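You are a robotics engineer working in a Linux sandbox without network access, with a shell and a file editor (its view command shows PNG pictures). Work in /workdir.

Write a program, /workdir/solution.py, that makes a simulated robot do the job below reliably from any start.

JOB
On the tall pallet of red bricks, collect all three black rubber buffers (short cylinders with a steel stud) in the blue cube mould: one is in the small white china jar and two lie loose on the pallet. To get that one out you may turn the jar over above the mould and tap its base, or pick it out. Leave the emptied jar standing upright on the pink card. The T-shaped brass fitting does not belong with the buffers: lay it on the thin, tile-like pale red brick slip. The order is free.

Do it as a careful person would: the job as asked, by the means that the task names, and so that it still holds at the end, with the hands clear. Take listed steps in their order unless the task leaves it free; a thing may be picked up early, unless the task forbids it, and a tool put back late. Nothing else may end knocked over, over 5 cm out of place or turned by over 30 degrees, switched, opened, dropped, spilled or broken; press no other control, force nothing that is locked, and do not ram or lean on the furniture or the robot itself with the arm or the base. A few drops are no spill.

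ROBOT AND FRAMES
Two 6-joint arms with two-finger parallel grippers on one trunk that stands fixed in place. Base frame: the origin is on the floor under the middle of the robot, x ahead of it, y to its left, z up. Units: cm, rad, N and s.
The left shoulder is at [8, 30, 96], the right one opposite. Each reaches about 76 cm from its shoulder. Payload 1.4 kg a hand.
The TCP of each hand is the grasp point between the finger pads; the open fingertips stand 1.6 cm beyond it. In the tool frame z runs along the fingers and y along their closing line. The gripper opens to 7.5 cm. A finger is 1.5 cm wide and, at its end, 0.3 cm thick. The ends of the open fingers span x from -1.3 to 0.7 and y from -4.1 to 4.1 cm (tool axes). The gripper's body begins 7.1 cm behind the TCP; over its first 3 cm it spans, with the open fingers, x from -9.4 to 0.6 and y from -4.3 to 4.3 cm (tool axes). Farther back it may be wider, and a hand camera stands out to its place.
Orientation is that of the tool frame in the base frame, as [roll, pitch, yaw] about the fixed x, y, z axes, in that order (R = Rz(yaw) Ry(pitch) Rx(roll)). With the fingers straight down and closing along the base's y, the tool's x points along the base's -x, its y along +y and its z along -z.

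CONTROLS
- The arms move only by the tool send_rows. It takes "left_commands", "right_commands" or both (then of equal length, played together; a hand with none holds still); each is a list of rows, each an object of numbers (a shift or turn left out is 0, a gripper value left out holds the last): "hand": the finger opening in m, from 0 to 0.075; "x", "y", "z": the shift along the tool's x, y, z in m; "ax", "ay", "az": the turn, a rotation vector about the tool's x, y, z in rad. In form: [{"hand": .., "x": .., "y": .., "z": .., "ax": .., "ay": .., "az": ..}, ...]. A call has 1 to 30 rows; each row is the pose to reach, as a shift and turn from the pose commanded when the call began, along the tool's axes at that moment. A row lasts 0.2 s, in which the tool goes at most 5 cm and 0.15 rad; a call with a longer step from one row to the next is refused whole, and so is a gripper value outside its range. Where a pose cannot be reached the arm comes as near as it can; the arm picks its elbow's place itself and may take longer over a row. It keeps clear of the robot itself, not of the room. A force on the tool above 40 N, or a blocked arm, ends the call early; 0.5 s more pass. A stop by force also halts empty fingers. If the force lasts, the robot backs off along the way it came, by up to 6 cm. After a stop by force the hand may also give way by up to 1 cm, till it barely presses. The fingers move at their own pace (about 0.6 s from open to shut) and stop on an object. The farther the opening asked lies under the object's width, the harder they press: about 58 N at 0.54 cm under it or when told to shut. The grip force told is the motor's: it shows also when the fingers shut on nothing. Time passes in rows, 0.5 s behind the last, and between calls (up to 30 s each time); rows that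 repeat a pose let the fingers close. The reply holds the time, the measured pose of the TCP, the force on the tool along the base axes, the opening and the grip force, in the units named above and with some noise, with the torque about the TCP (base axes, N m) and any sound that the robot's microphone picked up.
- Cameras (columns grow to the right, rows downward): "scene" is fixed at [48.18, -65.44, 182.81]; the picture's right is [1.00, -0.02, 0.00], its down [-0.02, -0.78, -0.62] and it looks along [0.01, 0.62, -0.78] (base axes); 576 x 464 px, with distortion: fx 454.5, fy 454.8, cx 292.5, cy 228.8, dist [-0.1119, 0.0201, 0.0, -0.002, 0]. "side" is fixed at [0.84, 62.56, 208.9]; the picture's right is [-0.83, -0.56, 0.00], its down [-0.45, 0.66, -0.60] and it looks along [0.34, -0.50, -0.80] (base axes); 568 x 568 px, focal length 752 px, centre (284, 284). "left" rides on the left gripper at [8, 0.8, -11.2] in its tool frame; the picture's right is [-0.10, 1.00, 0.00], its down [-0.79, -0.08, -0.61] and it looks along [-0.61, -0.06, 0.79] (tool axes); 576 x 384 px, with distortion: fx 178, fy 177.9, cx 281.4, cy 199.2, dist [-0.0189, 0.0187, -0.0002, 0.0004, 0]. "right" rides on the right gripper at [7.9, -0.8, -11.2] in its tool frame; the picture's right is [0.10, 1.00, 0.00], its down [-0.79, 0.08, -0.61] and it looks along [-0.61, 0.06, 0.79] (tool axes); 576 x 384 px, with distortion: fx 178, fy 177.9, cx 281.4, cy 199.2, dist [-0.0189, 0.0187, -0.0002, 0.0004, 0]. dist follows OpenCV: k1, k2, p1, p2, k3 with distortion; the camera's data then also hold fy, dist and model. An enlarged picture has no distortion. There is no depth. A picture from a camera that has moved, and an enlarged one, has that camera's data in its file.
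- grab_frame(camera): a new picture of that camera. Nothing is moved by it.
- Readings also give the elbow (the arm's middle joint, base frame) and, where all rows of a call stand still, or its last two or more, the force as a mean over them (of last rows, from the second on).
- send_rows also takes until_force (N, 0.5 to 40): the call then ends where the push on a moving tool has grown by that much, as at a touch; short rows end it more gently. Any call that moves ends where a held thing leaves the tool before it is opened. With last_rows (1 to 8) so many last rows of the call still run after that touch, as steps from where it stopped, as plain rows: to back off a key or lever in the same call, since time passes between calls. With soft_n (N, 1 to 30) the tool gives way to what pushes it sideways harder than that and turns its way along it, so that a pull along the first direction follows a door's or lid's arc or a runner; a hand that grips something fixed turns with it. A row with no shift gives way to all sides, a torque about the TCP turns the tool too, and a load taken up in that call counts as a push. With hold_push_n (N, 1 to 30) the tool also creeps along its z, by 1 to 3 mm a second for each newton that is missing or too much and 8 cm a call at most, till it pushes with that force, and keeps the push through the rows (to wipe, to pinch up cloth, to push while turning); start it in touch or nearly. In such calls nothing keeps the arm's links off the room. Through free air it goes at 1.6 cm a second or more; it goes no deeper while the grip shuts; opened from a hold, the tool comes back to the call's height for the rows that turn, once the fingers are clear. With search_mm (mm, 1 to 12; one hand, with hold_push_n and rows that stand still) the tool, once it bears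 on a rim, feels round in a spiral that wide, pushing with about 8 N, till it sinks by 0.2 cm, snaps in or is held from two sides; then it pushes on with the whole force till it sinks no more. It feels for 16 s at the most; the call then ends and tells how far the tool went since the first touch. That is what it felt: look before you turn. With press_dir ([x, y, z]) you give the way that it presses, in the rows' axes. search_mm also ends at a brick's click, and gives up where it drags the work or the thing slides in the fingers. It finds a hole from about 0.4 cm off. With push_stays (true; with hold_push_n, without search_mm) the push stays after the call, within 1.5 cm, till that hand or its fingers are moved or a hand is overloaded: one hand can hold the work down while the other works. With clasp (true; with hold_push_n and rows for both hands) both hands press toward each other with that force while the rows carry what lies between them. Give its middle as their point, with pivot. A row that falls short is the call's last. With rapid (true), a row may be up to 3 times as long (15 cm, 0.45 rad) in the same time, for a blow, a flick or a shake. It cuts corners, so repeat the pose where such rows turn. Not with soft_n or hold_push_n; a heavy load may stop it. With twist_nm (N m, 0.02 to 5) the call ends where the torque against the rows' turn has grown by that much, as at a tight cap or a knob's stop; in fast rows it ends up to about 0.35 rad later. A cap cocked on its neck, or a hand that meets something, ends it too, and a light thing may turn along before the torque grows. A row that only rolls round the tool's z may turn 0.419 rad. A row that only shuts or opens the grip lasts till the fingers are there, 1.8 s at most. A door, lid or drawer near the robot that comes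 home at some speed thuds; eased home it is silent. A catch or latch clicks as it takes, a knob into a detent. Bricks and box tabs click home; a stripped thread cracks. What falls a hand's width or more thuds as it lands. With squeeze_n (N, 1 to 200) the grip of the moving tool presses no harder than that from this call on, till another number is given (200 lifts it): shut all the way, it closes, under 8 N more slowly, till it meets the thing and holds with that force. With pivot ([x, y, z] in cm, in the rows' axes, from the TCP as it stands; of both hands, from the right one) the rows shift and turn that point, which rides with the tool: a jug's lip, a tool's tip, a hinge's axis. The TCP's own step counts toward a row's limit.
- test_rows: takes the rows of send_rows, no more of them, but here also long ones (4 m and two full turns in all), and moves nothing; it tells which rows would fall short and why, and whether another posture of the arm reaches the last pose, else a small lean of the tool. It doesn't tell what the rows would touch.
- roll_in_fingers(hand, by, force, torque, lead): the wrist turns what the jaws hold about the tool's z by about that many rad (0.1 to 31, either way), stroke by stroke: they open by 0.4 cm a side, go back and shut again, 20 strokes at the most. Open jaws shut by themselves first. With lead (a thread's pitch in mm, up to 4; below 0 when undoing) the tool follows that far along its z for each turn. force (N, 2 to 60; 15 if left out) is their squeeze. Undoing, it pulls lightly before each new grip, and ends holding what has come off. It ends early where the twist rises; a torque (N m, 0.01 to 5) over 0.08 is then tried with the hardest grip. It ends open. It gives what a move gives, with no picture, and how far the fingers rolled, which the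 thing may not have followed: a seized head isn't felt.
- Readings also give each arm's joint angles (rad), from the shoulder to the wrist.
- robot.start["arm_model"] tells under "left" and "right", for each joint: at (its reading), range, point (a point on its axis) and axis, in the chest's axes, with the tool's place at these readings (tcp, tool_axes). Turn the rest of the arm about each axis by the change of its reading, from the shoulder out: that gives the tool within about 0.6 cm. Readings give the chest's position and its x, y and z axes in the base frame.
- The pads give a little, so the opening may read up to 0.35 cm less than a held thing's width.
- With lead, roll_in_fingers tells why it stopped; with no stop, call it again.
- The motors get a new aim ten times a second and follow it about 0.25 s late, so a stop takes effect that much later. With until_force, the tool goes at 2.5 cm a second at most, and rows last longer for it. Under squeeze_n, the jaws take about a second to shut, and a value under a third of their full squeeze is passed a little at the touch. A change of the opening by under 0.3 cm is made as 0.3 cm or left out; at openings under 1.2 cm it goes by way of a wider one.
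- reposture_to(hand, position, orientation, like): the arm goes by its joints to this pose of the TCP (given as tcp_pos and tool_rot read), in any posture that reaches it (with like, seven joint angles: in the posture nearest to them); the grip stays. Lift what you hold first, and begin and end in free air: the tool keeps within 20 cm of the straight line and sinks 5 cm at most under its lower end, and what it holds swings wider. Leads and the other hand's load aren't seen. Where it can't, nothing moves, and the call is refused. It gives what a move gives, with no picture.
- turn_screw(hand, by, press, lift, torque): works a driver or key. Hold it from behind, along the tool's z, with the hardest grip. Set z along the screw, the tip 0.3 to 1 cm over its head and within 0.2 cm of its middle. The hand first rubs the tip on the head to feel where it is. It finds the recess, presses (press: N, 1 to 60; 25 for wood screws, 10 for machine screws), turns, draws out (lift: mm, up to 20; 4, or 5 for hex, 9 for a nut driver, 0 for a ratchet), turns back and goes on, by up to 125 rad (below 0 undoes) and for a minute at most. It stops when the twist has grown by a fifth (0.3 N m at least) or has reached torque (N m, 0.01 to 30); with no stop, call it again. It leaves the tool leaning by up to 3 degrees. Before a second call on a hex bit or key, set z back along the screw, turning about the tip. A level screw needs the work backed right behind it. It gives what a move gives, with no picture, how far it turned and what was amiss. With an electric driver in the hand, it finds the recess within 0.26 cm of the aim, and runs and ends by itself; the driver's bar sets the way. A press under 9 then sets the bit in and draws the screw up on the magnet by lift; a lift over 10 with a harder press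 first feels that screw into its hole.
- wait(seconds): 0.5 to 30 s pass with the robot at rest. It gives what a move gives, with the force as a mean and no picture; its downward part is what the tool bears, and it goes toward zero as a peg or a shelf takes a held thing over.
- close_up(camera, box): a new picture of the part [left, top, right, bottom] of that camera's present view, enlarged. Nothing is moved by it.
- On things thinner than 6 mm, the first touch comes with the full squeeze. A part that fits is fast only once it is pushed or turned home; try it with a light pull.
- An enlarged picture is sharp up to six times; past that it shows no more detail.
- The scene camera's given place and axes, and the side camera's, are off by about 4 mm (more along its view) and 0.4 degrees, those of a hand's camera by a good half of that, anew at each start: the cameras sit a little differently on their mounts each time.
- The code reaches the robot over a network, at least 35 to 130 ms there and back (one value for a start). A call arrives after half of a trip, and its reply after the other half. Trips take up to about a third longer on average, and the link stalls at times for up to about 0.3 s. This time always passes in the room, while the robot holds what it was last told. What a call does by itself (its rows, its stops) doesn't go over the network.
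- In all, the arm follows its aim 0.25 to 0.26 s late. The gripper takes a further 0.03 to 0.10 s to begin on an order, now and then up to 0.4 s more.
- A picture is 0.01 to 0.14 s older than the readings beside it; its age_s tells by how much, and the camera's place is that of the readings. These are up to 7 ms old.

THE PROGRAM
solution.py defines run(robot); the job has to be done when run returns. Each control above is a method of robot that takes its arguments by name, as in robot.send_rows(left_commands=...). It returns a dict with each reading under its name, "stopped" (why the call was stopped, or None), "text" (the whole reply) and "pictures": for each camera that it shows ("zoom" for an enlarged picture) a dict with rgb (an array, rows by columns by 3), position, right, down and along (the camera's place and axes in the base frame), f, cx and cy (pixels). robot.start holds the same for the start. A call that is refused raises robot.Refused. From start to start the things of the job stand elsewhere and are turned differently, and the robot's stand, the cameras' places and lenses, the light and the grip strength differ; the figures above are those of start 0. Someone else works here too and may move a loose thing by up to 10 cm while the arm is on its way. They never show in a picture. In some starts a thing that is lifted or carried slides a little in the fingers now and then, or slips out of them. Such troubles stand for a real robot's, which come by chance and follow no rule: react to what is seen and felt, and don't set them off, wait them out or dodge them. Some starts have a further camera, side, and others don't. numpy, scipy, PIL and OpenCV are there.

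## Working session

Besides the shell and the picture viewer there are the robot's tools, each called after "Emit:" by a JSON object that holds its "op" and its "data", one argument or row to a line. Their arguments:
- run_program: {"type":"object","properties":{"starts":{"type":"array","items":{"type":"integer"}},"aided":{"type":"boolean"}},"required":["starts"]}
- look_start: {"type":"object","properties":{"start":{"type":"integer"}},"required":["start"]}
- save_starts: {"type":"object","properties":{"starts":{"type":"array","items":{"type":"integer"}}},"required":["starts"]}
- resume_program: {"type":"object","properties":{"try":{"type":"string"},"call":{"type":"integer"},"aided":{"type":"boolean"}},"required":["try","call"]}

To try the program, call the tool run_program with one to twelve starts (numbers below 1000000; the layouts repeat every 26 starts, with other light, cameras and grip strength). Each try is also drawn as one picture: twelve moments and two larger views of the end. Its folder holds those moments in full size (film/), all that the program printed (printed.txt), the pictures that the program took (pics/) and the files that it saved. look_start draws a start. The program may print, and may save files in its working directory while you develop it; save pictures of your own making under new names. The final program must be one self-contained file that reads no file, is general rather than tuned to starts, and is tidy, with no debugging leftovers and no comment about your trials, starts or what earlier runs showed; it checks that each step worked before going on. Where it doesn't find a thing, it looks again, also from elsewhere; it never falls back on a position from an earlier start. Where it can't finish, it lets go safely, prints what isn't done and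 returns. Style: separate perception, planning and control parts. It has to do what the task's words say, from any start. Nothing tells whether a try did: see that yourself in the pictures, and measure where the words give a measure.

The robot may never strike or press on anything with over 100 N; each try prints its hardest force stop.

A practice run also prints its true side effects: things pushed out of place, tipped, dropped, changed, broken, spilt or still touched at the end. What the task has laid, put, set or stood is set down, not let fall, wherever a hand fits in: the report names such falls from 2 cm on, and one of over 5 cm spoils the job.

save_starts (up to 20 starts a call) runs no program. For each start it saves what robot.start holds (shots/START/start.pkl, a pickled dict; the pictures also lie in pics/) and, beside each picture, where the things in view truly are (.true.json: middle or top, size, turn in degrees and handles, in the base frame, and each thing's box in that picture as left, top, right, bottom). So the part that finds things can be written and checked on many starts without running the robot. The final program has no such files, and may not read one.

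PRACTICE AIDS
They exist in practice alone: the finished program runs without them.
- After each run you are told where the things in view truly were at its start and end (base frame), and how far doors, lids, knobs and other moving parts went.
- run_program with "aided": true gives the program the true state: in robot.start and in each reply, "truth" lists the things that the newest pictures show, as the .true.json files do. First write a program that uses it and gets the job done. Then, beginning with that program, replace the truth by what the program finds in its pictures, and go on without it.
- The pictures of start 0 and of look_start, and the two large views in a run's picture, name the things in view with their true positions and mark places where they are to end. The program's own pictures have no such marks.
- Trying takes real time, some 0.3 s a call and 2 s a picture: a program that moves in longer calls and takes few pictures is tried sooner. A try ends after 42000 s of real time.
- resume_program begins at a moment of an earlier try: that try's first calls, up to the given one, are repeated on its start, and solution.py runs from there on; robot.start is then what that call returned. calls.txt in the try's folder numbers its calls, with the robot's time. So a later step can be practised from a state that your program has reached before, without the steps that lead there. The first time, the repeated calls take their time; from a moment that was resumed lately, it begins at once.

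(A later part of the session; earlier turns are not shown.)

```bash
cd /workdir && cat src/50_planning.py src/60_control.py
```

```text
# =============================================================================
# Planning
# =============================================================================

CLASH = 10.0                # cost of a pose that touches something or is at the end of the reach
RULED_OUT = 1000.0
HOVER = 9.0                 # how far the empty hand stays above a grip or a release when it travels


@dataclass
class Way:
    """A key pose of the tool and the way up from it. The fields may hold many ways.

    For each cm that it rises, the pivot moves aside by drift, and the tool tilts
    outward about it, along the bearing, by rate.
    """
    key: np.ndarray
    pivot: np.ndarray
    bearing: np.ndarray
    drift: np.ndarray
    rate: np.ndarray

    def through(self, heights):
        heights = np.asarray(heights, float)
        swing = about(2, self.bearing)[..., None, :, :]
        tilt = swing @ about(1, -self.rate[..., None] * heights) @ np.swapaxes(swing, -1, -2)
        rise = (UP + self.drift)[..., None, :] * heights[:, None]
        pivot, key = self.pivot[..., None, :], self.key[..., None, :, :]
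        return pose(pivot + rise + rotate(tilt, key[..., :3, 3] - pivot), tilt @ key[..., :3, :3])

    def at(self, height):
        return self.through([height])[0]

    def between(self, start, end):
        return self.through(np.linspace(start, end, int(abs(end - start)) + 2))

    def up_from(self, tool, height):
        """Poses that lead up to a height alongside this way, from a pose that is near it."""
        tools = self.between(min(tool[2, 3] - self.key[2, 3], height), height)
        return shifted(tools[1:], tool[:3, 3] - tools[0, :3, 3])

    def select(self, index):
        return Way(*(values[index, ...] for values in vars(self).values()))


@dataclass(eq=False)
class Grip:
    """A way of taking a thing: the fingertips come down to a point of it and close there."""
    point: tuple            # in the thing's frame
    width: float
    opening: float
    squeeze: float
    heading: float = None   # of the tool in the thing's frame; None if the thing is round
    cost: float = 0.0
    rise: float = 0.0       # of the point for each rad of tilt beyond 30 degrees
    give: float = 0.5       # how much nearer than the width the fingers may come

    def is_on(self, opening):
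        """Whether shut fingers that stand this far apart have the thing between them."""
        return max(0.15, self.width - self.give) < opening < self.width + 0.7


def _across(point, width, quarters, give=0.5):
    """Grips from the given quarter turns: with ample room beside the fingers, or with little."""
    return [Grip(point, width, min(width + room, 7.0), 60, k * np.pi / 2, cost, give=give)
            for room, cost in ((2.4, 0.0), (1.3, 1.2)) for k in quarters]


GRIPS = {
    BUFFER: [Grip((0, 0, BUFFER_BODY + 0.2), 2 * STUD_RADIUS, 2.4, 60),
             Grip((0, 0, BUFFER_BODY + 0.45), 2 * STUD_RADIUS, 1.7, 60, cost=2.0)],
    JAR: [Grip((0, side * (JAR_MOUTH + JAR_RIM) / 2, JAR_HEIGHT - 2.4), JAR_RIM - JAR_MOUTH, 3.0, 35, rise=1.7)
          for side in (-1, 1)],
    TEE: _across((0, 0.2, 0.3), TEE_LENGTH, (1, 3)) + _across((0, 0.65, 0.3), TEE_WIDTH, (0, 2)),
    LYING_BUFFER: (_across((-0.9, 0, 0.6), 2 * BUFFER_RADIUS, (0, 2), give=1.2)
                   + _across((0, 0, 0.6), BUFFER_HEIGHT, (1, 3), give=2.6)),
    TEE_ON_BRANCH: _across((0, 0, 1.2), TEE_LENGTH, (1, 3)) + _across((0, 0, 0.6), 2 * TEE_RADIUS, (0, 2), 0.7),
    TEE_ON_END: _across((0, 0.65, 1.2), TEE_WIDTH, (0, 2)) + _across((0, 0.2, 1.2), 2 * TEE_RADIUS, (1, 3), 0.7),
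}


@dataclass
class Site:
    """Where a kind of thing is set down, in the frame of the thing that receives it."""
    shape: Shape
    floor: float
    half: tuple             # how far off the site's middle it may be aimed
    bounds: tuple           # how far off it may come to rest
    lean: float             # how far it may lean when it is let go
    lift: float             # how high above the floor it may be let go
    raised: float           # how high it is lifted from where it stood
    lowered: float          # from how high it comes down to the site
    mouth: float = np.inf   # how high above the floor it has to pass through the site's middle

    def bears(self, target, thing):
        """Whether a thing rests within the site."""
        off = apply(inverse(target.pose), thing.place[None])[0] - UP * self.floor
        return (np.abs(off) < [*self.bounds, 1.0]).all()


SITES = {
    BUFFER: Site(MOULD, MOULD_FLOOR, (2.8, 2.8), (5.0, 5.0), 50 * DEG, 6.0, HOVER, 12.0, MOULD_HEIGHT - MOULD_FLOOR),
    JAR: Site(CARD, CARD_HEIGHT, (2.0, 0.3), (4.2, 2.0), 10 * DEG, 0.0, 3.0, 3.0),
    TEE: Site(SLIP, SLIP_HEIGHT, (5.8, 2.2), (9.0, 4.6), 55 * DEG, 1.0, HOVER, 5.0),
}


def as_carried(shape, held):
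    """The form in which a thing is set down, and its pose in the tool frame: a toppled tee is laid flat again."""
    return (TEE, held @ shape.rest) if shape.usual is TEE else (shape, held)


def heading_of(axes):
    return np.arctan2(-axes[..., 0, 1], axes[..., 1, 1])


class Planner:
    """Finds poses and paths for one arm in the world.

    as_read turns true tool poses into those that the arm has to be told.
    """

    GRASP_BOX = np.array([[-60, 60], [0, 72], [0, 2.6]]) * DEG

    def __init__(self, kinematics, as_read, world):
        self.kinematics, self.as_read, self.world = kinematics, as_read, world

    def crowding(self, tools, opening, load=None, skip=None, room=0.0, landing=False):
        """For each run of tool poses (n x k), the cost of passing close to the solids.

        load holds the points of what is carried, in the tool frame. room is
        wanted on top of the usual gaps, for each of the k poses. In a landing,
        fingers and load may touch the flat surfaces.
        """
        fingers = finger_points(opening)
        links = self.kinematics.place(self.kinematics.joints(tools)[0])[1]
        elbow, wrist = links[..., 1:2, :], links[..., 2:3, :]
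        groups = [(apply(tools, HAND_BALLS[:, :3]), HAND_BALLS[:, 3], 1.8),
                  (wrist + np.array([[0], [0.25], [0.5]]) * (elbow - wrist), LINK_RADIUS, 2.5),
                  (apply(tools, fingers), 0.0, 1.1 - 0.1 * fingers[:, 2])]
        if load is not None:
            groups.append((apply(tools, load[..., None, :, :]), 0.0, 0.8))
        cost, room = np.zeros(len(tools)), np.reshape(room, (-1, 1))
        for solid in self.world.solids:
            flat, worst = solid.shape in FLAT, np.zeros(len(tools))
            for points, radii, wanted in groups[:2] if flat and landing else groups:
                bounds = points.reshape(-1, 3)
                nearest = np.clip(solid.middle, bounds.min(0), bounds.max(0))
                if solid is not skip and np.linalg.norm(nearest - solid.middle) < solid.shape.radius + 10:
                    gaps = (solid.distance(points.astype(np.float32)) - radii) / (wanted + room / (1 + flat))
                    worst = np.maximum(worst, 1 - gaps.min((-1, -2)))
            cost += CLASH * worst ** 3
        if load is not None and self.world.stack:    # keep the load over the pallet
            middles = apply(inverse(self.world.stack.pose), groups[-1][0].mean(-2))
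            cost += 0.2 * np.maximum(-middles[..., 0].min(-1) - (BOARD_WIDTH - 5), 0) ** 2
        return cost

    def way_cost(self, way, height, cost, opening, load, skip, flare=0.0):
        """The given costs of many ways, plus those of reach and crowding; flare is room wanted higher up."""
        shares = np.array([0, 0.12, 0.3, 0.5, 0.7, 1])
        tools = way.through(height * shares)
        cost = cost + CLASH * self.kinematics.strain(self.as_read(tools)).max(-1) ** 3 + 8 * way.rate
        chosen = np.argsort(cost)[:240]
        chosen = chosen[cost[chosen] < 3 * CLASH]
        cost += RULED_OUT
        if len(chosen):
            cost[chosen] += self.crowding(tools[chosen], opening, load[chosen], skip, flare * ramp(shares, 0.1, 0.6), True) - RULED_OUT
        return cost

    def grasps(self, thing, grip, choices):
        """Ways to grip a thing; each choice is a heading off the bearing, a tilt and the way's rate."""
        swerve, tilt, rate = choices.T
        bearing = np.full(len(choices), self.kinematics.bearing(thing.place))
        yaw = bearing + swerve if grip.heading is None else np.full(len(choices), yaw_of(thing.pose))
        heading = yaw + (grip.heading or 0.0)
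        tips = (FINGER_SECTIONS[0, 0] * np.cos(tilt) + FINGER_EDGE * np.sin(tilt)
                + grip.rise * np.maximum(tilt - 30 * DEG, 0))
        centre = (thing.place + rotate(about(2, yaw), grip.point)
                  - PAD_AHEAD * about(2, heading)[..., 0] + UP * tips[:, None])
        return Way(pose(centre, tool_axes(heading, tilt)), thing.middle + 0 * centre, bearing, 0 * centre, rate)

    def grasp_costs(self, thing, grip, choices):
        way = self.grasps(thing, grip, choices)
        load = apply(inverse(way.key) @ thing.pose, thing.shape.skin)
        cost = grip.cost + 0.8 * choices[:, 0] ** 2 + (0.3 + grip.rise) * choices[:, 1]
        return self.way_cost(way, HOVER, cost, grip.opening, load, thing)

    def releases(self, shape, held, grip, choices):
        """Ways to set down a thing that has the pose held in the tool frame.

        Each choice is its place on the site, the heading off the bearing, its
        two leans, its height over the floor, and the way's retreat and rate.
        """
        x, y, swerve, pitch, sideways, lift, retreat, rate = choices.T
        site = SITES[shape.kind]
        target = self.world.one(site.shape)
        spot = apply(target.pose, np.c_[x, y, 0 * x + site.floor])
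        bearing = self.kinematics.bearing(spot)
        level = np.swapaxes(held[..., :3, :3], -1, -2)
        axes = (about(2, bearing + swerve) @ about(1, -pitch) @ about(0, sideways)
                @ about(2, -heading_of(level)) @ level)
        turned, fingers = pose(np.zeros(3), axes), finger_points(grip.opening)
        middle = apply(turned @ held, UP[None] * shape.height / 2)[:, 0]
        lowest = np.minimum(apply(turned @ held, shape.skin)[..., 2].min(-1),
                            apply(turned, fingers[fingers[:, 2] > 0])[..., 2].min(-1) - 0.15)
        key = pose(spot - np.c_[middle[:, :2], lowest - lift], axes)
        drift = ((target.place - spot) * [1, 1, 0] / (site.mouth - lift[:, None])
                 - retreat[:, None] * about(2, bearing)[..., 0])
        return Way(key, key[:, :3, 3] + middle, bearing, drift, rate)

    def release_costs(self, thing, held, grip, choices):
        site = SITES[thing.kind]
        target = self.world.one(site.shape)
        shape, held = as_carried(thing.shape, held)
        way = self.releases(shape, held, grip, choices)
        fall = np.maximum(way.pivot[:, 2] - (target.place[2] + site.floor + shape.height / 2), 0)
        leaning = np.arccos(np.clip((way.key @ held)[:, 2, 2], -1, 1))
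        cost = 0.6 * choices[:, 2] ** 2 + fall * (0.7 + 0.25 * fall) + 2.3 * (leaning / site.lean) ** 2
        if site.shape is not MOULD:
            cost += 1.5 * ((choices[:, :2] / np.maximum(site.half, 1.5)) ** 2).sum(1)
        elif len(self.world.contents(target)) < 2:      # keep the near side free for those to come
            off = way.pivot[:, :2] - target.place[:2]
            ahead = off @ about(2, self.kinematics.bearing(target.place))[:2, 0]
            cost += 0.5 * (8 - ahead - np.linalg.norm(off, axis=1))
        load = apply(held, shape.skin) + np.zeros((len(choices), 1, 1))
        return self.way_cost(way, max(site.lowered, 6.0), cost, grip.opening, load, thing, flare=1.2)

    @staticmethod
    def release_box(site):
        reach = np.array([*site.half, 60 * DEG, site.lean, site.lean])
        return np.r_[np.c_[-reach, reach], [[0, site.lift], [-0.1, 0.7 if site.lift else 0.1], [0, 2.6 * DEG]]]

    def plan_transfer(self, thing, grip, near=None):
        """The best choice of a grasp together with its release, and the cost of both."""
        def cost(choices):
            total = self.grasp_costs(thing, grip, choices[:, :3])
            ok = total < RULED_OUT
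            if ok.any():
                held = inverse(self.grasps(thing, grip, choices[ok, :3]).key) @ thing.pose
                total[ok] += self.release_costs(thing, held, grip, choices[ok, 3:])
            return np.where(ok, total, RULED_OUT + total)

        return search(cost, *np.r_[self.GRASP_BOX, self.release_box(SITES[thing.kind])].T,
                      rounds=16 if near is None else 28, near=near)

    def plan_release(self, thing, held, grip, near=None):
        return search(lambda choices: self.release_costs(thing, held, grip, choices),
                      *self.release_box(SITES[thing.kind]).T, count=160, rounds=28 if near is None else 14, near=near)

    def plan_path(self, start, end, opening, load=None):
        """Tool poses from start to end, arched as far as needed to pass clear of the solids."""
        first, last = (self.kinematics.joints(T)[0] for T in (start, end))
        low, high = self.kinematics.limits.T

        def poses(arches, shares):
            angles = first + shares[:, None] * (last - first) + np.zeros((len(arches), 1, 1))
            angles[..., 1:4] += arches[:, None] * np.sin(np.pi * shares)[:, None] ** 0.7
            angles[..., 2] = np.maximum(angles[..., 2], min(first[2], last[2], self.kinematics.crook + 0.4))
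            return self.kinematics.place(np.clip(angles, low + 0.02, high - 0.02))[0]

        def cost(arches):
            tools = poses(arches, np.linspace(0.08, 0.92, 11))
            return self.crowding(tools, opening, load, room=2.5) + 2 * (arches ** 2).sum(1)

        arch = np.zeros((1, 3))
        if cost(arch)[0] > 0.3:
            arch = search(cost, [-0.7, -0.5, -0.6], [0, 0.8, 0.2], count=40, rounds=6, near=arch[0])[0][None]
        return np.r_[poses(arch, np.linspace(0, 1, 25)[1:-1])[0], [end]]


# =============================================================================
# Control
# =============================================================================

BRISK, GENTLE = (3.5, 0.12), (1.0, 0.04)    # most that a row shifts and turns
ROWS_PER_CALL = 30
PLAY = np.array([0.2, 0.5, 0.45, 0.35, 0.3, 0.3]) * DEG     # by which friction holds each joint back
SAG_LIMIT = 1.3 * DEG
FULL_OPENING = 7.5
FIXED_CAMERA_SPREAD = np.r_[[0.5] * 3, [0.5 * DEG] * 3]


def photograph(robot, camera, gains, masks=(), focus=None, radius=0.0):
    """A camera's whole view, and an enlarged one of a ball about a point if that is in it."""
    views = [View(robot.grab_frame(camera=camera)['pictures'][camera], gains, masks)]
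    if focus is not None:
        (pixel,), (depth,) = views[0].project(focus[None])
        half = max(radius * views[0].focal[0] / max(depth, 5.0), 40)
        low, high = np.maximum(pixel - half, 0), np.minimum(pixel + half, views[0].size)
        if depth > 1 and (high - low).min() > half:
            reply = robot.close_up(camera=camera, box=[int(v) for v in (*low, *high)])
            views.append(View(reply['pictures']['zoom'], gains, masks))
    return views


def rows_through(poses, pace):
    """Poses along a path, one for each row, that start and end slowly."""
    steps = np.array([difference(b, a) for a, b in zip(poses, poses[1:])])
    lengths = np.maximum(np.linalg.norm(steps[:, :3], axis=1) / pace[0],
                         np.linalg.norm(steps[:, 3:], axis=1) / pace[1])
    marks = np.r_[0, np.cumsum(lengths + 1e-6)]
    shares = np.linspace(0, 1, int(np.ceil(1.3 * marks[-1])) + 1)[1:]
    shares -= 0.3 * np.sin(2 * np.pi * shares) / (2 * np.pi)
    places = np.minimum(np.interp(shares * marks[-1], marks, np.arange(len(marks))), len(steps) - 1e-9)
    return [nudged(poses[int(at)], steps[int(at)] * (at % 1)) for at in places]


def rows_within_limits(start, aims):
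    """The aims, with more of them put in where a step is too long for one row."""
    rows = []
    for last, aim in zip([start, *aims], aims):
        step = difference(aim, last)
        count = int(max(np.linalg.norm(step[:3]) / 4.8, np.linalg.norm(step[3:]) / 0.145)) + 1
        rows += [nudged(last, step * (k + 1) / count) for k in range(count)]
    return rows


class Arm:
    """One arm with its hand and camera. Poses given to it are true ones, as the camera tells them."""

    def __init__(self, robot, side):
        start = robot.start
        self.robot, self.side = robot, side
        self.kinematics = Kinematics(start['arm_model'][side], np.array(start['chest position']))
        self.gains = white_balance(start['pictures'][side]['rgb'])
        self.note(start)
        self.aim = self.reading
        self.lead = np.zeros(6)     # the share of each joint's aim that only overcomes friction
        self.error = np.zeros(6)    # true less read pose, in axes that turn with the arm's base
        self.looked_from = None
        self.load = None
        self.way = None             # by which the hand has come down among the things

    def note(self, reply):
        self.reading = pose(reply[f'{self.side}_tcp_pos'],
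                            Rotation.from_euler('xyz', reply[f'{self.side}_tool_rot']).as_matrix())
        self.opening = reply[f'{self.side}_gripper_width']

    def corrected(self, tools, sign):
        swing = about(2, self.kinematics.bearing(tools[..., :3, 3]))
        R = swing @ turn(sign * self.error[3:]) @ np.swapaxes(swing, -1, -2)
        return pose(tools[..., :3, 3] + sign * swing @ self.error[:3], R @ tools[..., :3, :3])

    def as_read(self, tools):
        return self.corrected(tools, -1)

    @property
    def tool(self):
        return self.corrected(self.reading, 1)

    def station(self, bearing, reach, height, tilt):
        """A tool pose that looks outward along a bearing from the arm's base; the tilt is in degrees."""
        return pose(self.kinematics.base * [1, 1, 0] + about(2, bearing) @ [reach, 0, height],
                    tool_axes(bearing, tilt * DEG))

    def send(self, aims, opening=None, **options):
        """Play rows; False if the call was cut short."""
        rows = []
        for aim in aims:
            step = inverse(self.aim) @ aim
            rows.append(dict(zip(('x', 'y', 'z', 'ax', 'ay', 'az'),
                                 map(float, np.r_[step[:3, 3] / 100, turn_of(step[:3, :3])]))))
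            if opening is not None:
                rows[-1]['hand'] = opening / 100
        reply = self.robot.send_rows(**{f'{self.side}_commands': rows}, **options)
        self.note(reply)
        played = not reply['stopped'] and ('out of reach' not in reply['text'] or aims[-1] is self.aim)
        self.aim = aims[-1]
        if not played:
            self.reckon_afresh()
        return played

    def reckon_afresh(self):
        """Take the arm to be commanded to where it is."""
        self.aim, self.lead = self.reading, np.zeros(6)

    def follow(self, tools, pace=GENTLE, opening=None):
        """Move through poses, aiming beyond them by what the joints lose to friction and weight."""
        goals = np.array(rows_through([self.reading, *self.as_read(np.array(tools))], pace))
        now, aimed = self.kinematics.joints(np.array([self.reading, self.aim]))[0]
        angles = self.kinematics.joints(goals)[0]
        sag, leads = np.clip(aimed - now - self.lead, -SAG_LIMIT, SAG_LIMIT), []
        for step in np.diff(angles, axis=0, prepend=now[None]):
            self.lead = np.clip(self.lead + 4 * step, -PLAY, PLAY)
            leads.append(self.lead + sag)
        aims = goals @ inverse(self.kinematics.place(angles)[0]) @ self.kinematics.place(angles + leads)[0]
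        aims = rows_within_limits(self.aim, aims)
        return all(self.send(aims[i:i + ROWS_PER_CALL], opening) for i in range(0, len(aims), ROWS_PER_CALL))

    def pause(self):
        self.note(self.robot.wait(seconds=1.0))

    def set_fingers(self, opening, **options):
        self.send([self.aim] * 2, opening, **options)

    def sight(self, focus=None):
        """Pictures from the hand, and how far off the hand's pose may be in them."""
        masks = [apply(self.reading, block) for block in hand_blocks(self.opening)]
        point = None if focus is None else apply(self.reading @ inverse(self.tool), focus.middle[None])[0]
        views = photograph(self.robot, self.side, self.gains, masks, point, focus and focus.shape.radius + 2.5)
        spread = np.r_[[1.0] * 3, [3.5 * DEG] * 3]
        if self.looked_from is not None:
            moved = difference(self.reading, self.looked_from)
            spread *= min(0.6, 0.2 + 0.015 * np.linalg.norm(moved[:3]) + 0.2 * np.linalg.norm(moved[3:]))
        return Sight(views, self.reading, difference(self.tool, self.reading)), spread

    def adopt(self, sight):
        """Take over the pose error that was found in a sight."""
        swing = about(2, self.kinematics.bearing(self.reading[:3, 3]))
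        self.error = (sight.error.reshape(2, 3) @ swing).ravel()
        self.looked_from = self.reading
```

```bash
cd /workdir && sed -n 69,133p runs/013_start8/trace.txt | cut -c1-210; ls runs/013_start8 | head -40
```

```text
choose buffer1 [43.19 20.25 94.5 ] left 4 cost 16.8 [-5.36 26.18  0.29]
   send 38 t=139.4 rows 8 l aim-read [ 0.04 -0.39 -0.14  1.55 -0.38 -0.59] F [-3.8, 1.3, -2.9] w 6.99 0.1   
      miss [ 0.02 -0.39  0.31 -1.05 -0.56 -0.03]
#15 look l tcp [ 42.7  20.  106. ] err [ 0.2  0.5 -0.4  1.   2.4  1. ] mou:0.8/0.94 sli:0.2/0.68 car:0.7/1.00 tee:0.6/0.99 jar:0.3/0.74 buf:1.0/0.97 thi:0.2/0.39 *buf1:1.0/0.84 [43.29 20.32 94.5 ]
refined 17.6 2.9 [-6.47 25.87  0.38]
   send 41 t=148.1 rows 9 l aim-read [-0.06  0.12 -0.77  1.57  0.31 -0.18] F [0.3, 0.7, 1.3] w 6.99 0.0   
      miss [-0.21 -0.25  0.12  0.15  0.19 -0.24]
#16 look l tcp [42.5 20.2 99.9] err [ 0.2  0.5 -0.4  1.1  2.1  0.8] mou:0.7/1.00 car:0.7/1.00 tee:0.5/0.93 jar:0.3/0.61 buf:0.6/0.95 thi:0.2/0.31 *buf1:1.0/0.84 [43.3  20.32 94.5 ]
   send 44 t=150.6 rows 5 l aim-read [-0.12  0.29 -0.67  1.53  0.28  0.  ] F [1.2, -1.0, 2.2] w 6.99 0.0   
      miss [-0.04 -0.29 -0.09 -0.4   0.13 -0.42]
#17 look l tcp [42.7 20.1 96.7] err [ 0.2  0.4 -0.4  1.3  1.9  0.6] mou:0.6/1.00 car:0.7/1.00 tee:0.5/0.96 jar:0.3/0.64 buf:0.3/0.96 thi:0.1/1.00 *buf1:1.0/0.85 [43.32 20.35 94.5 ]
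at grip, off [-0.08 -0.44 -0.12]
   send 47 t=152.3 rows 1 l aim-read [ 0.16  0.32 -0.07  1.62 -0.26  0.65] F [-4.0, 0.2, -1.5] w 6.99 0.0   
      miss [-0.16 -0.02 -0.18 -0.2   0.39  0.03]
corrected, off [-0.16 -0.02 -0.18]
   send 48 t=154.1 rows 2 l aim-read [ 0.06  0.25 -0.17  1.44 -0.32  0.28] F [-3.9, 1.6, -0.2] w 4.26 57.3   
gripped 4.26
   send 49 t=157.1 rows 12 l aim-read [ 0.29 -0.06 -0.04  1.26 -0.61 -0.06] F [-5.2, -0.5, -3.8] w 4.26 57.2   
      miss [-0.21  0.15 -0.12 -0.21  0.36 -0.13]
release cost 20.5 [ 2.68 -0.09 33.92  8.72  3.57  0.    0.14  1.77]
   send 50 t=163.6 rows 8 l aim-read [ 0.01 -0.15 -0.65  1.4  -0.73  0.27] F [0.3, 0.3, 1.2] w 4.26 57.8   
      miss [-0.03 -0.33  0.32 -0.71 -0.04 -0.06]
held [ 0.53  0.11  0.42 -1.14  1.63  5.82] 4.26
#18 look l tcp [ 44.4   6.3 109.6] err [ 0.2  0.6 -0.4  1.2  1.7  1. ] *mou:0.7/0.88 sli:0.4/0.91 tee:1.0/0.99 jar:0.9/0.81 buf:1.0/0.90 thi:0.6/0.46 [46.93  5.75 94.5 ]
release cost 20.1 [ 2.8  -0.23 34.4   4.75 -1.38  0.14  0.16  1.68]
   send 53 t=170.5 rows 19 l aim-read [ 0.2   0.31 -0.46  1.59 -0.3   0.17] F [-5.0, 2.1, -4.0] w 4.26 57.2   
      miss [-0.15 -0.36  0.12 -0.3  -0.33 -0.9 ]
held None 4.26
#19 look l tcp [ 48.    5.5 100.2] err [ 0.1  0.3 -0.6  1.8  1.4  0.8] *mou:1.0/1.00 tee:0.5/0.97 jar:0.7/0.86 buf:1.0/0.63 thi:0.3/0.88 [46.84  6.06 94.5 ]
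   send 56 t=174.8 rows 5 l aim-read [ 0.26  0.31 -0.96  1.91  0.32  0.03] F [-6.3, 2.2, -1.5] w 4.26 57.2   
      miss [-0.13 -0.09  0.48 -0.59 -0.44 -0.17]
at release, off [-0.07 -0.1   0.33] 4.26
   send 57 t=175.7 rows 1 l aim-read [ 0.22  0.42 -1.35  2.15  0.53  0.19] F [-6.9, 3.2, -2.1] w 4.26 57.4   
      miss [ 0.08 -0.03  0.4  -0.01 -0.34 -0.04]
corrected, off [ 0.14 -0.04  0.25]
   send 58 t=182.8 rows 2 l aim-read [ 0.29  0.55 -1.47  2.13  0.64  0.36] F [-0.4, 0.2, -0.6] w 4.65 0.1   
   send 59 t=186.8 rows 17 l aim-read [ 0.38 -0.55  1.92 -1.55 -4.76  0.59] F [4.4, -2.6, -0.6] w 4.65 0.1   
      miss [-0.14  0.69 -2.95  2.63  4.79  0.37]
   send 60 t=188.3 rows 4 l aim-read [ 0.54 -0.69  2.79 -2.37 -5.76  0.34] F [0.3, 1.2, -5.9] w 4.65 0.1   
      miss [-0.71  0.3  -0.72  0.87  2.14 -0.01]
   send 61 t=189.3 rows 2 l aim-read [ 0.18  0.02 -0.38  0.64  0.09  0.02] F [-2.0, 1.2, -6.6] w 4.65 0.1   
      miss [ 0.15  0.02  0.58 -0.52 -0.69  0.15]
#20 look l tcp [ 44.3   7.  110.6] err [ 0.2  0.4 -0.7  1.1  1.8  1.1] mou:0.7/0.02 sli:0.9/0.00 car:0.2/0.89 tee:1.0/0.58 jar:0.8/0.63 buf:1.0/0.65 thi:0.6/0.13 [49.79  6.19 95.3 ]
   send 64 t=195.1 rows 12 l aim-read [ 0.27  0.32  0.81  4.41  2.34 -0.95] F [2.9, -1.5, 2.5] w 4.65 0.0   
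      miss [-0.53 -0.4  -0.87 -4.27 -2.24  0.65]
   send 65 t=196.4 rows 3 l aim-read [ 0.63  0.26  1.03  4.74  2.02 -0.99] F [-1.4, 0.8, -6.7] w 4.65 0.1   
      miss [-0.42 -0.32 -1.17 -2.74 -0.11 -0.54]
   send 66 t=197.4 rows 2 l aim-read [ 0.04  0.16 -0.    0.01  0.1   0.18] F [-2.9, 1.7, -10.3] w 4.65 0.0   
      miss [ 0.05 -0.14 -0.03  0.23  0.34 -0.26]
#21 overview None None mou:1.0/0.00 car:0.7/1.00 tee:1.0/0.99 jar:0.7/0.62 buf:1.0/0.97 buf:0.2/0.73 sli:1.0/0.97 thi:1.0/0.86 
   send 68 t=200.3 rows 7 l aim-read [ 0.18 -0.06 -0.38 -1.5   0.28  0.26] F [-1.7, 1.1, -6.1] w 4.65 0.1   
      miss [-0.09  0.08  0.35  1.22 -0.06 -0.64]
#22 look l tcp [ 40.4  18.5 116.6] err [ 0.6  0.1 -0.5  1.3  1.7  1. ] mou:1.0/0.03 car:0.8/0.86 tee:1.0/0.00 jar:0.8/0.06 buf:1.0/0.00 buf1:0.1/0.00 sli:0.6/0.00 thi:0.6/0.00 
#23 survey l tcp [ 40.4  18.5 116.6] err [ 0.6  0.1 -0.5  1.3  1.7  1. ] mou:1.0/0.03 car:0.8/0.86 buf1:0.1/0.00 
   send 70 t=206.0 rows 7 l aim-read [ 0.13  0.16 -0.01 -0.5  -0.55  0.41] F [2.9, -2.0, -0.5] w 4.65 0.1   
      miss [-0.23 -0.19  0.06 -1.   -1.25  0.56]
   send 71 t=208.5 rows 9 r aim-read [ 0.13  0.21  0.06 -0.16 -0.15  0.04] F [-4.7, -2.1, -5.5] w 7.5 0.0   
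      miss [-0.16  0.1  -0.29  0.08  0.73  1.25]
#24 look r tcp [ 38.6 -14.8 115.7] err [-0.1  0.4  1.1  2.2 -2.8 -1. ] mou:1.0/0.02 car:0.7/0.97 
#25 survey r tcp [ 38.6 -14.8 115.7] err [-0.1  0.4  1.1  2.2 -2.8 -1. ] mou:1.0/0.02 car:0.7/0.97 jar:1.0/0.93 sli:0.8/0.98 
   send 73 t=217.2 rows 9 r aim-read [ 0.02 -0.09 -0.02  0.15 -0.26  0.04] F [3.5, -0.7, 4.6] w 7.5 0.0   
      miss [-0.03 -0.14  0.25 -0.56 -0.57 -1.3 ]
#26 overview None None mou:0.8/0.00 car:0.5/0.93 jar:0.8/0.54 sli:1.0/0.97 buf:0.3/1.00 thi:1.0/0.82 tee:1.0/0.99 buf:1.0/0.95 
lacking []
choose buffer [52.22 25.92 94.5 ] left 0 cost 4.9 [-1.15 31.4   0.55]
calls.txt
film
film.png
log00.pkl
log01.pkl
log02.pkl
log03.pkl
log04.pkl
pics
printed.txt
solution.py
t001_overview.jpg
t002_look.jpg
t003_survey.jpg
t004_look.jpg
t005_survey.jpg
t006_look.jpg
t007_look.jpg
t008_look.jpg
t009_overview.jpg
t010_look.jpg
t011_survey.jpg
t012_look.jpg
t013_survey.jpg
t014_overview.jpg
t015_look.jpg
t016_look.jpg
t017_look.jpg
t018_look.jpg
t019_look.jpg
t020_look.jpg
t021_overview.jpg
t022_look.jpg
t023_survey.jpg
t024_look.jpg
t025_survey.jpg
t026_overview.jpg
t027_look.jpg
t028_look.jpg
t029_look.jpg
```

```bash
cd /workdir && cat src/20_models.py
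```

```text
# =============================================================================
# Models of the things and of the hand
# =============================================================================

PALLET_TOP = 94.5
BOARD_WIDTH = 15.5          # of the pallet's free boards in front of the bricks and to their left
BRICK_HEIGHT = 11.2
BRICK_TOP = PALLET_TOP + BRICK_HEIGHT

BUFFER_RADIUS, BUFFER_BODY, BUFFER_HEIGHT, STUD_RADIUS = 1.95, 2.9, 4.8, 0.39
MOULD_HALF, MOULD_INNER, MOULD_FLOOR, MOULD_HEIGHT = 5.8, 5.0, 0.8, 10.8
JAR_HEIGHT, JAR_FLOOR, JAR_MOUTH, JAR_RIM, JAR_BELLY = 6.5, 0.8, 3.4, 3.9, 4.45
JAR_PLAY = 0.9              # how far off the jar's middle a buffer can stand in it
TEE_RADIUS, TEE_REACH = 1.05, 2.35
TEE_LENGTH, TEE_WIDTH = 2 * TEE_REACH, TEE_REACH + TEE_RADIUS
CARD_HALF, CARD_HEIGHT = (6.35, 3.8), 0.2
SLIP_HALF, SLIP_HEIGHT = (10.0, 5.6), 1.8
THICK_HALF, THICK_HEIGHT = (11.9, 5.6), 5.7
BEVEL = 0.22                # of a brick's edges


@dataclass
class Part:
    """A convex piece whose outline shows in pictures."""
    points: np.ndarray
    cue: str                # picture cue that is higher inside the outline than outside
    hidden_by: tuple = ()   # other parts that swallow this one's outline
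    weight: float = 1.0     # how surely its outline shows
    facing: np.ndarray = None   # a flat face shows only from this side


@dataclass(eq=False)
class Shape:
    """A kind of thing. Its origin is the middle of its foot."""
    name: str
    level: float            # height of the surface that it stands on
    height: float
    radius: float
    parts: list
    distance: callable      # signed distance of points in its own frame
    symmetry: float = 0.0   # turn about z after which it looks the same; 0 if round
    skin: np.ndarray = None     # points of its surface, if it is ever carried
    usual: 'Shape' = None       # if this is a toppled form: the usual one,
    rest: np.ndarray = None     # and the pose of that in this one's frame

    @property
    def kind(self):
        return self.usual or self


@dataclass(eq=False)
class Thing:
    shape: Shape
    pose: np.ndarray
    seen: float = 0.0       # share of its outline that lay in the last pictures
    support: float = 0.0    # share of that which was found there
    spread: float = 1.0     # how far off its place may be
    sure: bool = False      # whether a hand has seen it again since it was found
    tries: int = 0          # failed attempts to move it

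    @property
    def kind(self):
        return self.shape.kind

    @property
    def place(self):
        return self.pose[:3, 3]

    @property
    def middle(self):
        return self.place + self.pose[:3, 2] * self.shape.height / 2

    @property
    def credit(self):
        """How well the last pictures bear it out, allowing for chance matches."""
        return self.support - 0.2 * (1 - self.seen) - 0.03 * (self.shape is not self.kind)

    @property
    def hull(self):
        return apply(self.pose, np.concatenate([part.points for part in self.shape.parts]))

    def distance(self, points):
        T = self.pose.astype(points.dtype)
        return self.shape.distance((points - T[:3, 3]) @ T[:3, :3])


def _buffer_distance(p):
    return np.minimum(cylinder_distance(p, BUFFER_RADIUS, 0, BUFFER_BODY),
                      cylinder_distance(p, STUD_RADIUS, 0, BUFFER_HEIGHT))


def _mould_distance(p):
    return np.maximum(box_distance(p, MOULD_HALF, MOULD_HALF, 0, MOULD_HEIGHT),
                      -box_distance(p, MOULD_INNER, MOULD_INNER, -99, 99))


def _jar_distance(p):
    outer = np.interp(p[..., 2], [0, 3.2, 5.8], [3.0, JAR_BELLY, JAR_RIM])
    return np.maximum(cylinder_distance(p, outer, 0, JAR_HEIGHT),
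                      JAR_MOUTH - np.hypot(p[..., 0], p[..., 1]))


def _tee_distance(p):
    p = p - UP * TEE_RADIUS
    return np.minimum(cylinder_distance(p[..., [1, 2, 0]], TEE_RADIUS, -TEE_REACH, TEE_REACH),
                      cylinder_distance(p[..., [0, 2, 1]], TEE_RADIUS, 0, TEE_REACH))


def _tee_parts():
    """The run lies along x and the branch along y; each ends in a wider socket."""
    def tube(order, radius, start, end):
        return lathe([(radius, start), (radius, end)], 16)[:, order] + UP * TEE_RADIUS
    along_x, along_y = [2, 0, 1], [0, 2, 1]
    tubes = [tube(along_x, 0.87, -1.3, 1.3), tube(along_y, 0.87, 0, 1.3),
             tube(along_x, TEE_RADIUS, 1.3, TEE_REACH), tube(along_x, TEE_RADIUS, -TEE_REACH, -1.3),
             tube(along_y, TEE_RADIUS, 1.3, TEE_REACH)]
    return [Part(t, 'brass', tuple(j for j in range(5) if j != i)) for i, t in enumerate(tubes)]


def _block(name, level, half, height, parts):
    return Shape(name, level, height, float(np.hypot(*half)), parts,
                 lambda p: box_distance(p, *half, 0, height), np.pi)


def _pale_brick(name, half, height):
    top = np.r_[slab(*half, [height - BEVEL]), slab(*np.subtract(half, BEVEL), [height])]
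    body = np.r_[top, top * [1, 1, -1] + UP * height]
    return _block(name, BRICK_TOP, half, height, [Part(top, 'light', facing=UP), Part(body, 'pale', weight=0.4)])


def _toppled(shape, axes, symmetry, *further_parts):
    """A shape as it rests when it is turned about its middle."""
    rest = pose(-axes[:, 2] * shape.height / 2, axes)
    heights = apply(rest, shape.skin)[:, 2]
    rest = shifted(rest, -UP * heights.min())
    parts = [replace(part, points=apply(rest, part.points), facing=None if part.facing is None else axes @ part.facing)
             for part in [*shape.parts, *further_parts]]
    return Shape(shape.name, shape.level, np.ptp(heights), 2.6, parts,
                 lambda p: shape.distance(apply(inverse(rest), p)), symmetry, apply(rest, shape.skin), shape, rest)


BUFFER = Shape('buffer', PALLET_TOP, BUFFER_HEIGHT, BUFFER_RADIUS, [
    Part(lathe([(1.94, BUFFER_BODY - 0.13), (1.94, BUFFER_BODY)]), 'light', facing=UP),
    Part(lathe([(1.94, 0), (1.94, 0.16)]), 'light', facing=-UP),
    Part(lathe([(1.94, 0.16), (1.94, BUFFER_BODY - 0.13)]), 'dark', (0, 1))], _buffer_distance,
    skin=np.r_[lathe([(BUFFER_RADIUS, z) for z in (0, 1.5, BUFFER_BODY)], 16), lathe([(1.1, 0)], 8),
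               [[0, 0, 0], [0, 0, BUFFER_HEIGHT]]])
MOULD = Shape('mould', PALLET_TOP, MOULD_HEIGHT, 8.0, [
    Part(np.r_[slab(MOULD_HALF, MOULD_HALF, [0.4, 10.55], 0.9),
               slab(5.5, 5.5, [0.1, MOULD_HEIGHT], 0.7)], 'blue'),
    Part(slab(MOULD_INNER, MOULD_INNER, [MOULD_HEIGHT], 0.4), 'dark', weight=0.2, facing=UP)],
    _mould_distance, np.pi / 2)
JAR = Shape('jar', PALLET_TOP, JAR_HEIGHT, JAR_BELLY, [
    Part(lathe([(2.88, 0), (3.88, 1.7), (4.32, 2.5), (JAR_BELLY, 3.3), (4.36, 4.1), (4.14, 4.8), (3.8, 5.6)]),
         'light', (1,)),
    Part(lathe([(3.8, 5.85), (3.96, 6.2), (3.75, JAR_HEIGHT)]), 'light', (0,)),
    Part(lathe([(JAR_MOUTH, 6.4)]), 'dark', weight=0.3, facing=UP)], _jar_distance,
    skin=lathe([(2.9, 0), (JAR_BELLY, 3.0), (JAR_RIM, JAR_HEIGHT)], 20))
TEE = Shape('tee', PALLET_TOP, 2 * TEE_RADIUS, 2.6, _tee_parts(), _tee_distance, 2 * np.pi,
            np.concatenate([part.points[::2] for part in _tee_parts()[2:]]))
CARD = _block('card', PALLET_TOP, CARD_HALF, CARD_HEIGHT, [Part(slab(*CARD_HALF, [CARD_HEIGHT]), 'pink', facing=UP)])
SLIP = _pale_brick('slip', SLIP_HALF, SLIP_HEIGHT)
THICK_BRICK = _pale_brick('thick brick', THICK_HALF, THICK_HEIGHT)
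# The stack's origin is its front left corner; it reaches back along x and to the right.
STACK = Shape('stack', PALLET_TOP, BRICK_HEIGHT, 200.0, [],
              lambda p: box_distance(p - [50, -50, 0], 50, 50, 0, BRICK_HEIGHT))
PALLET = Shape('pallet', PALLET_TOP, 0.0, 200.0, [], lambda p: p[..., 2])
FLAT = (PALLET, CARD, SLIP)     # surfaces that things are set down on

LYING_BUFFER = _toppled(BUFFER, about(1, np.pi / 2), 2 * np.pi,
                        Part(lathe([(STUD_RADIUS, BUFFER_BODY), (STUD_RADIUS, BUFFER_HEIGHT)], 8), 'light', (0, 2), 0.5))
TEE_ON_BRANCH = _toppled(TEE, about(0, -np.pi / 2), np.pi)
TEE_ON_END = _toppled(TEE, about(1, np.pi / 2), 2 * np.pi)
TOPPLED = {BUFFER: [LYING_BUFFER], TEE: [TEE_ON_BRANCH, TEE_ON_END]}


def holds(vessel, thing):
    """Whether the thing is inside the mould or the jar."""
    if thing.kind not in (BUFFER, TEE):
        return False
    x, y, _ = apply(inverse(vessel.pose), thing.middle[None])[0]
    if vessel.shape is MOULD:
        return max(abs(x), abs(y)) < MOULD_INNER
    return vessel.shape is JAR and np.hypot(x, y) < JAR_MOUTH


# A finger in the tool frame, as cross-sections: z, its -x edge, its thickness.
FINGER_EDGE = 0.65
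FINGER_SECTIONS = np.array([[1.6, -0.6, 0.3], [0.0, -1.9, 0.6], [-1.4, -3.0, 1.0],
                            [-2.85, -4.2, 1.45], [-4.05, -5.8, 1.8], [-5.0, -7.9, 2.1],
                            [-5.5, -9.4, 2.25], [-7.0, -9.4, 2.25]])
PAD_AHEAD = 0.55            # how far ahead of the TCP the tips of tilted fingers grip
HAND_AXIS = -4.4            # tool x of the wrist's roll axis


def hand_blocks(opening):
    """Convex pieces of the hand (tool frame) that can hide things from its camera."""
    finger = np.array([[x, y, z] for z, edge, thick in FINGER_SECTIONS
                       for x in (FINGER_EDGE + 0.1, edge) for y in (-0.15, thick + 0.15)])
    finger[:, 1] += opening / 2
    finger[:, 2] += 0.15
    body = np.r_[slab(5.2, 4.8, [-8.8, -6.8]), lathe([(3.0, -14.0)], 12)] + [HAND_AXIS, 0, 0]
    return [finger, finger * [1, -1, 1], body]


def finger_points(opening):
    """Points on the edges and faces of both fingers (tool frame)."""
    heights = np.r_[np.arange(1.6, -6.0, -0.6), -7.0]
    edges, thicks = (np.interp(-heights, -FINGER_SECTIONS[:, 0], FINGER_SECTIONS[:, k]) for k in (1, 2))
    finger = np.array([[x, opening / 2 + y, z] for z, edge, thick in zip(heights, edges, thicks)
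                       for x, y in ((FINGER_EDGE, thick), (edge, thick), (FINGER_EDGE, 0), (edge, 0),
                                    ((FINGER_EDGE + edge) / 2, thick))])
    return np.r_[finger, finger * [1, -1, 1]]


# Balls (x, y, z, radius) that fill the hand's rail, motors, camera stalk and camera.
HAND_BALLS = np.array(
    [[x, y, -7.9, 0.95] for x in np.linspace(-8.6, -0.2, 7) for y in np.linspace(-3.5, 3.5, 6)
     if abs(x - HAND_AXIS) > 4 or abs(y) > 3]
    + [[HAND_AXIS, 0, z, 3.0] for z in (-11.0, -13.5, -16.0, -18.5)] + [[-9.0, 0, -16.6, 3.2]]
    + [[x, 0, -12.1, 1.0] for x in np.arange(-1, 7.5, 1.2)]
    + [[8.7, y, -12.1, 1.6] for y in (-0.8, 0.8)])
LINK_RADIUS = 3.8
```

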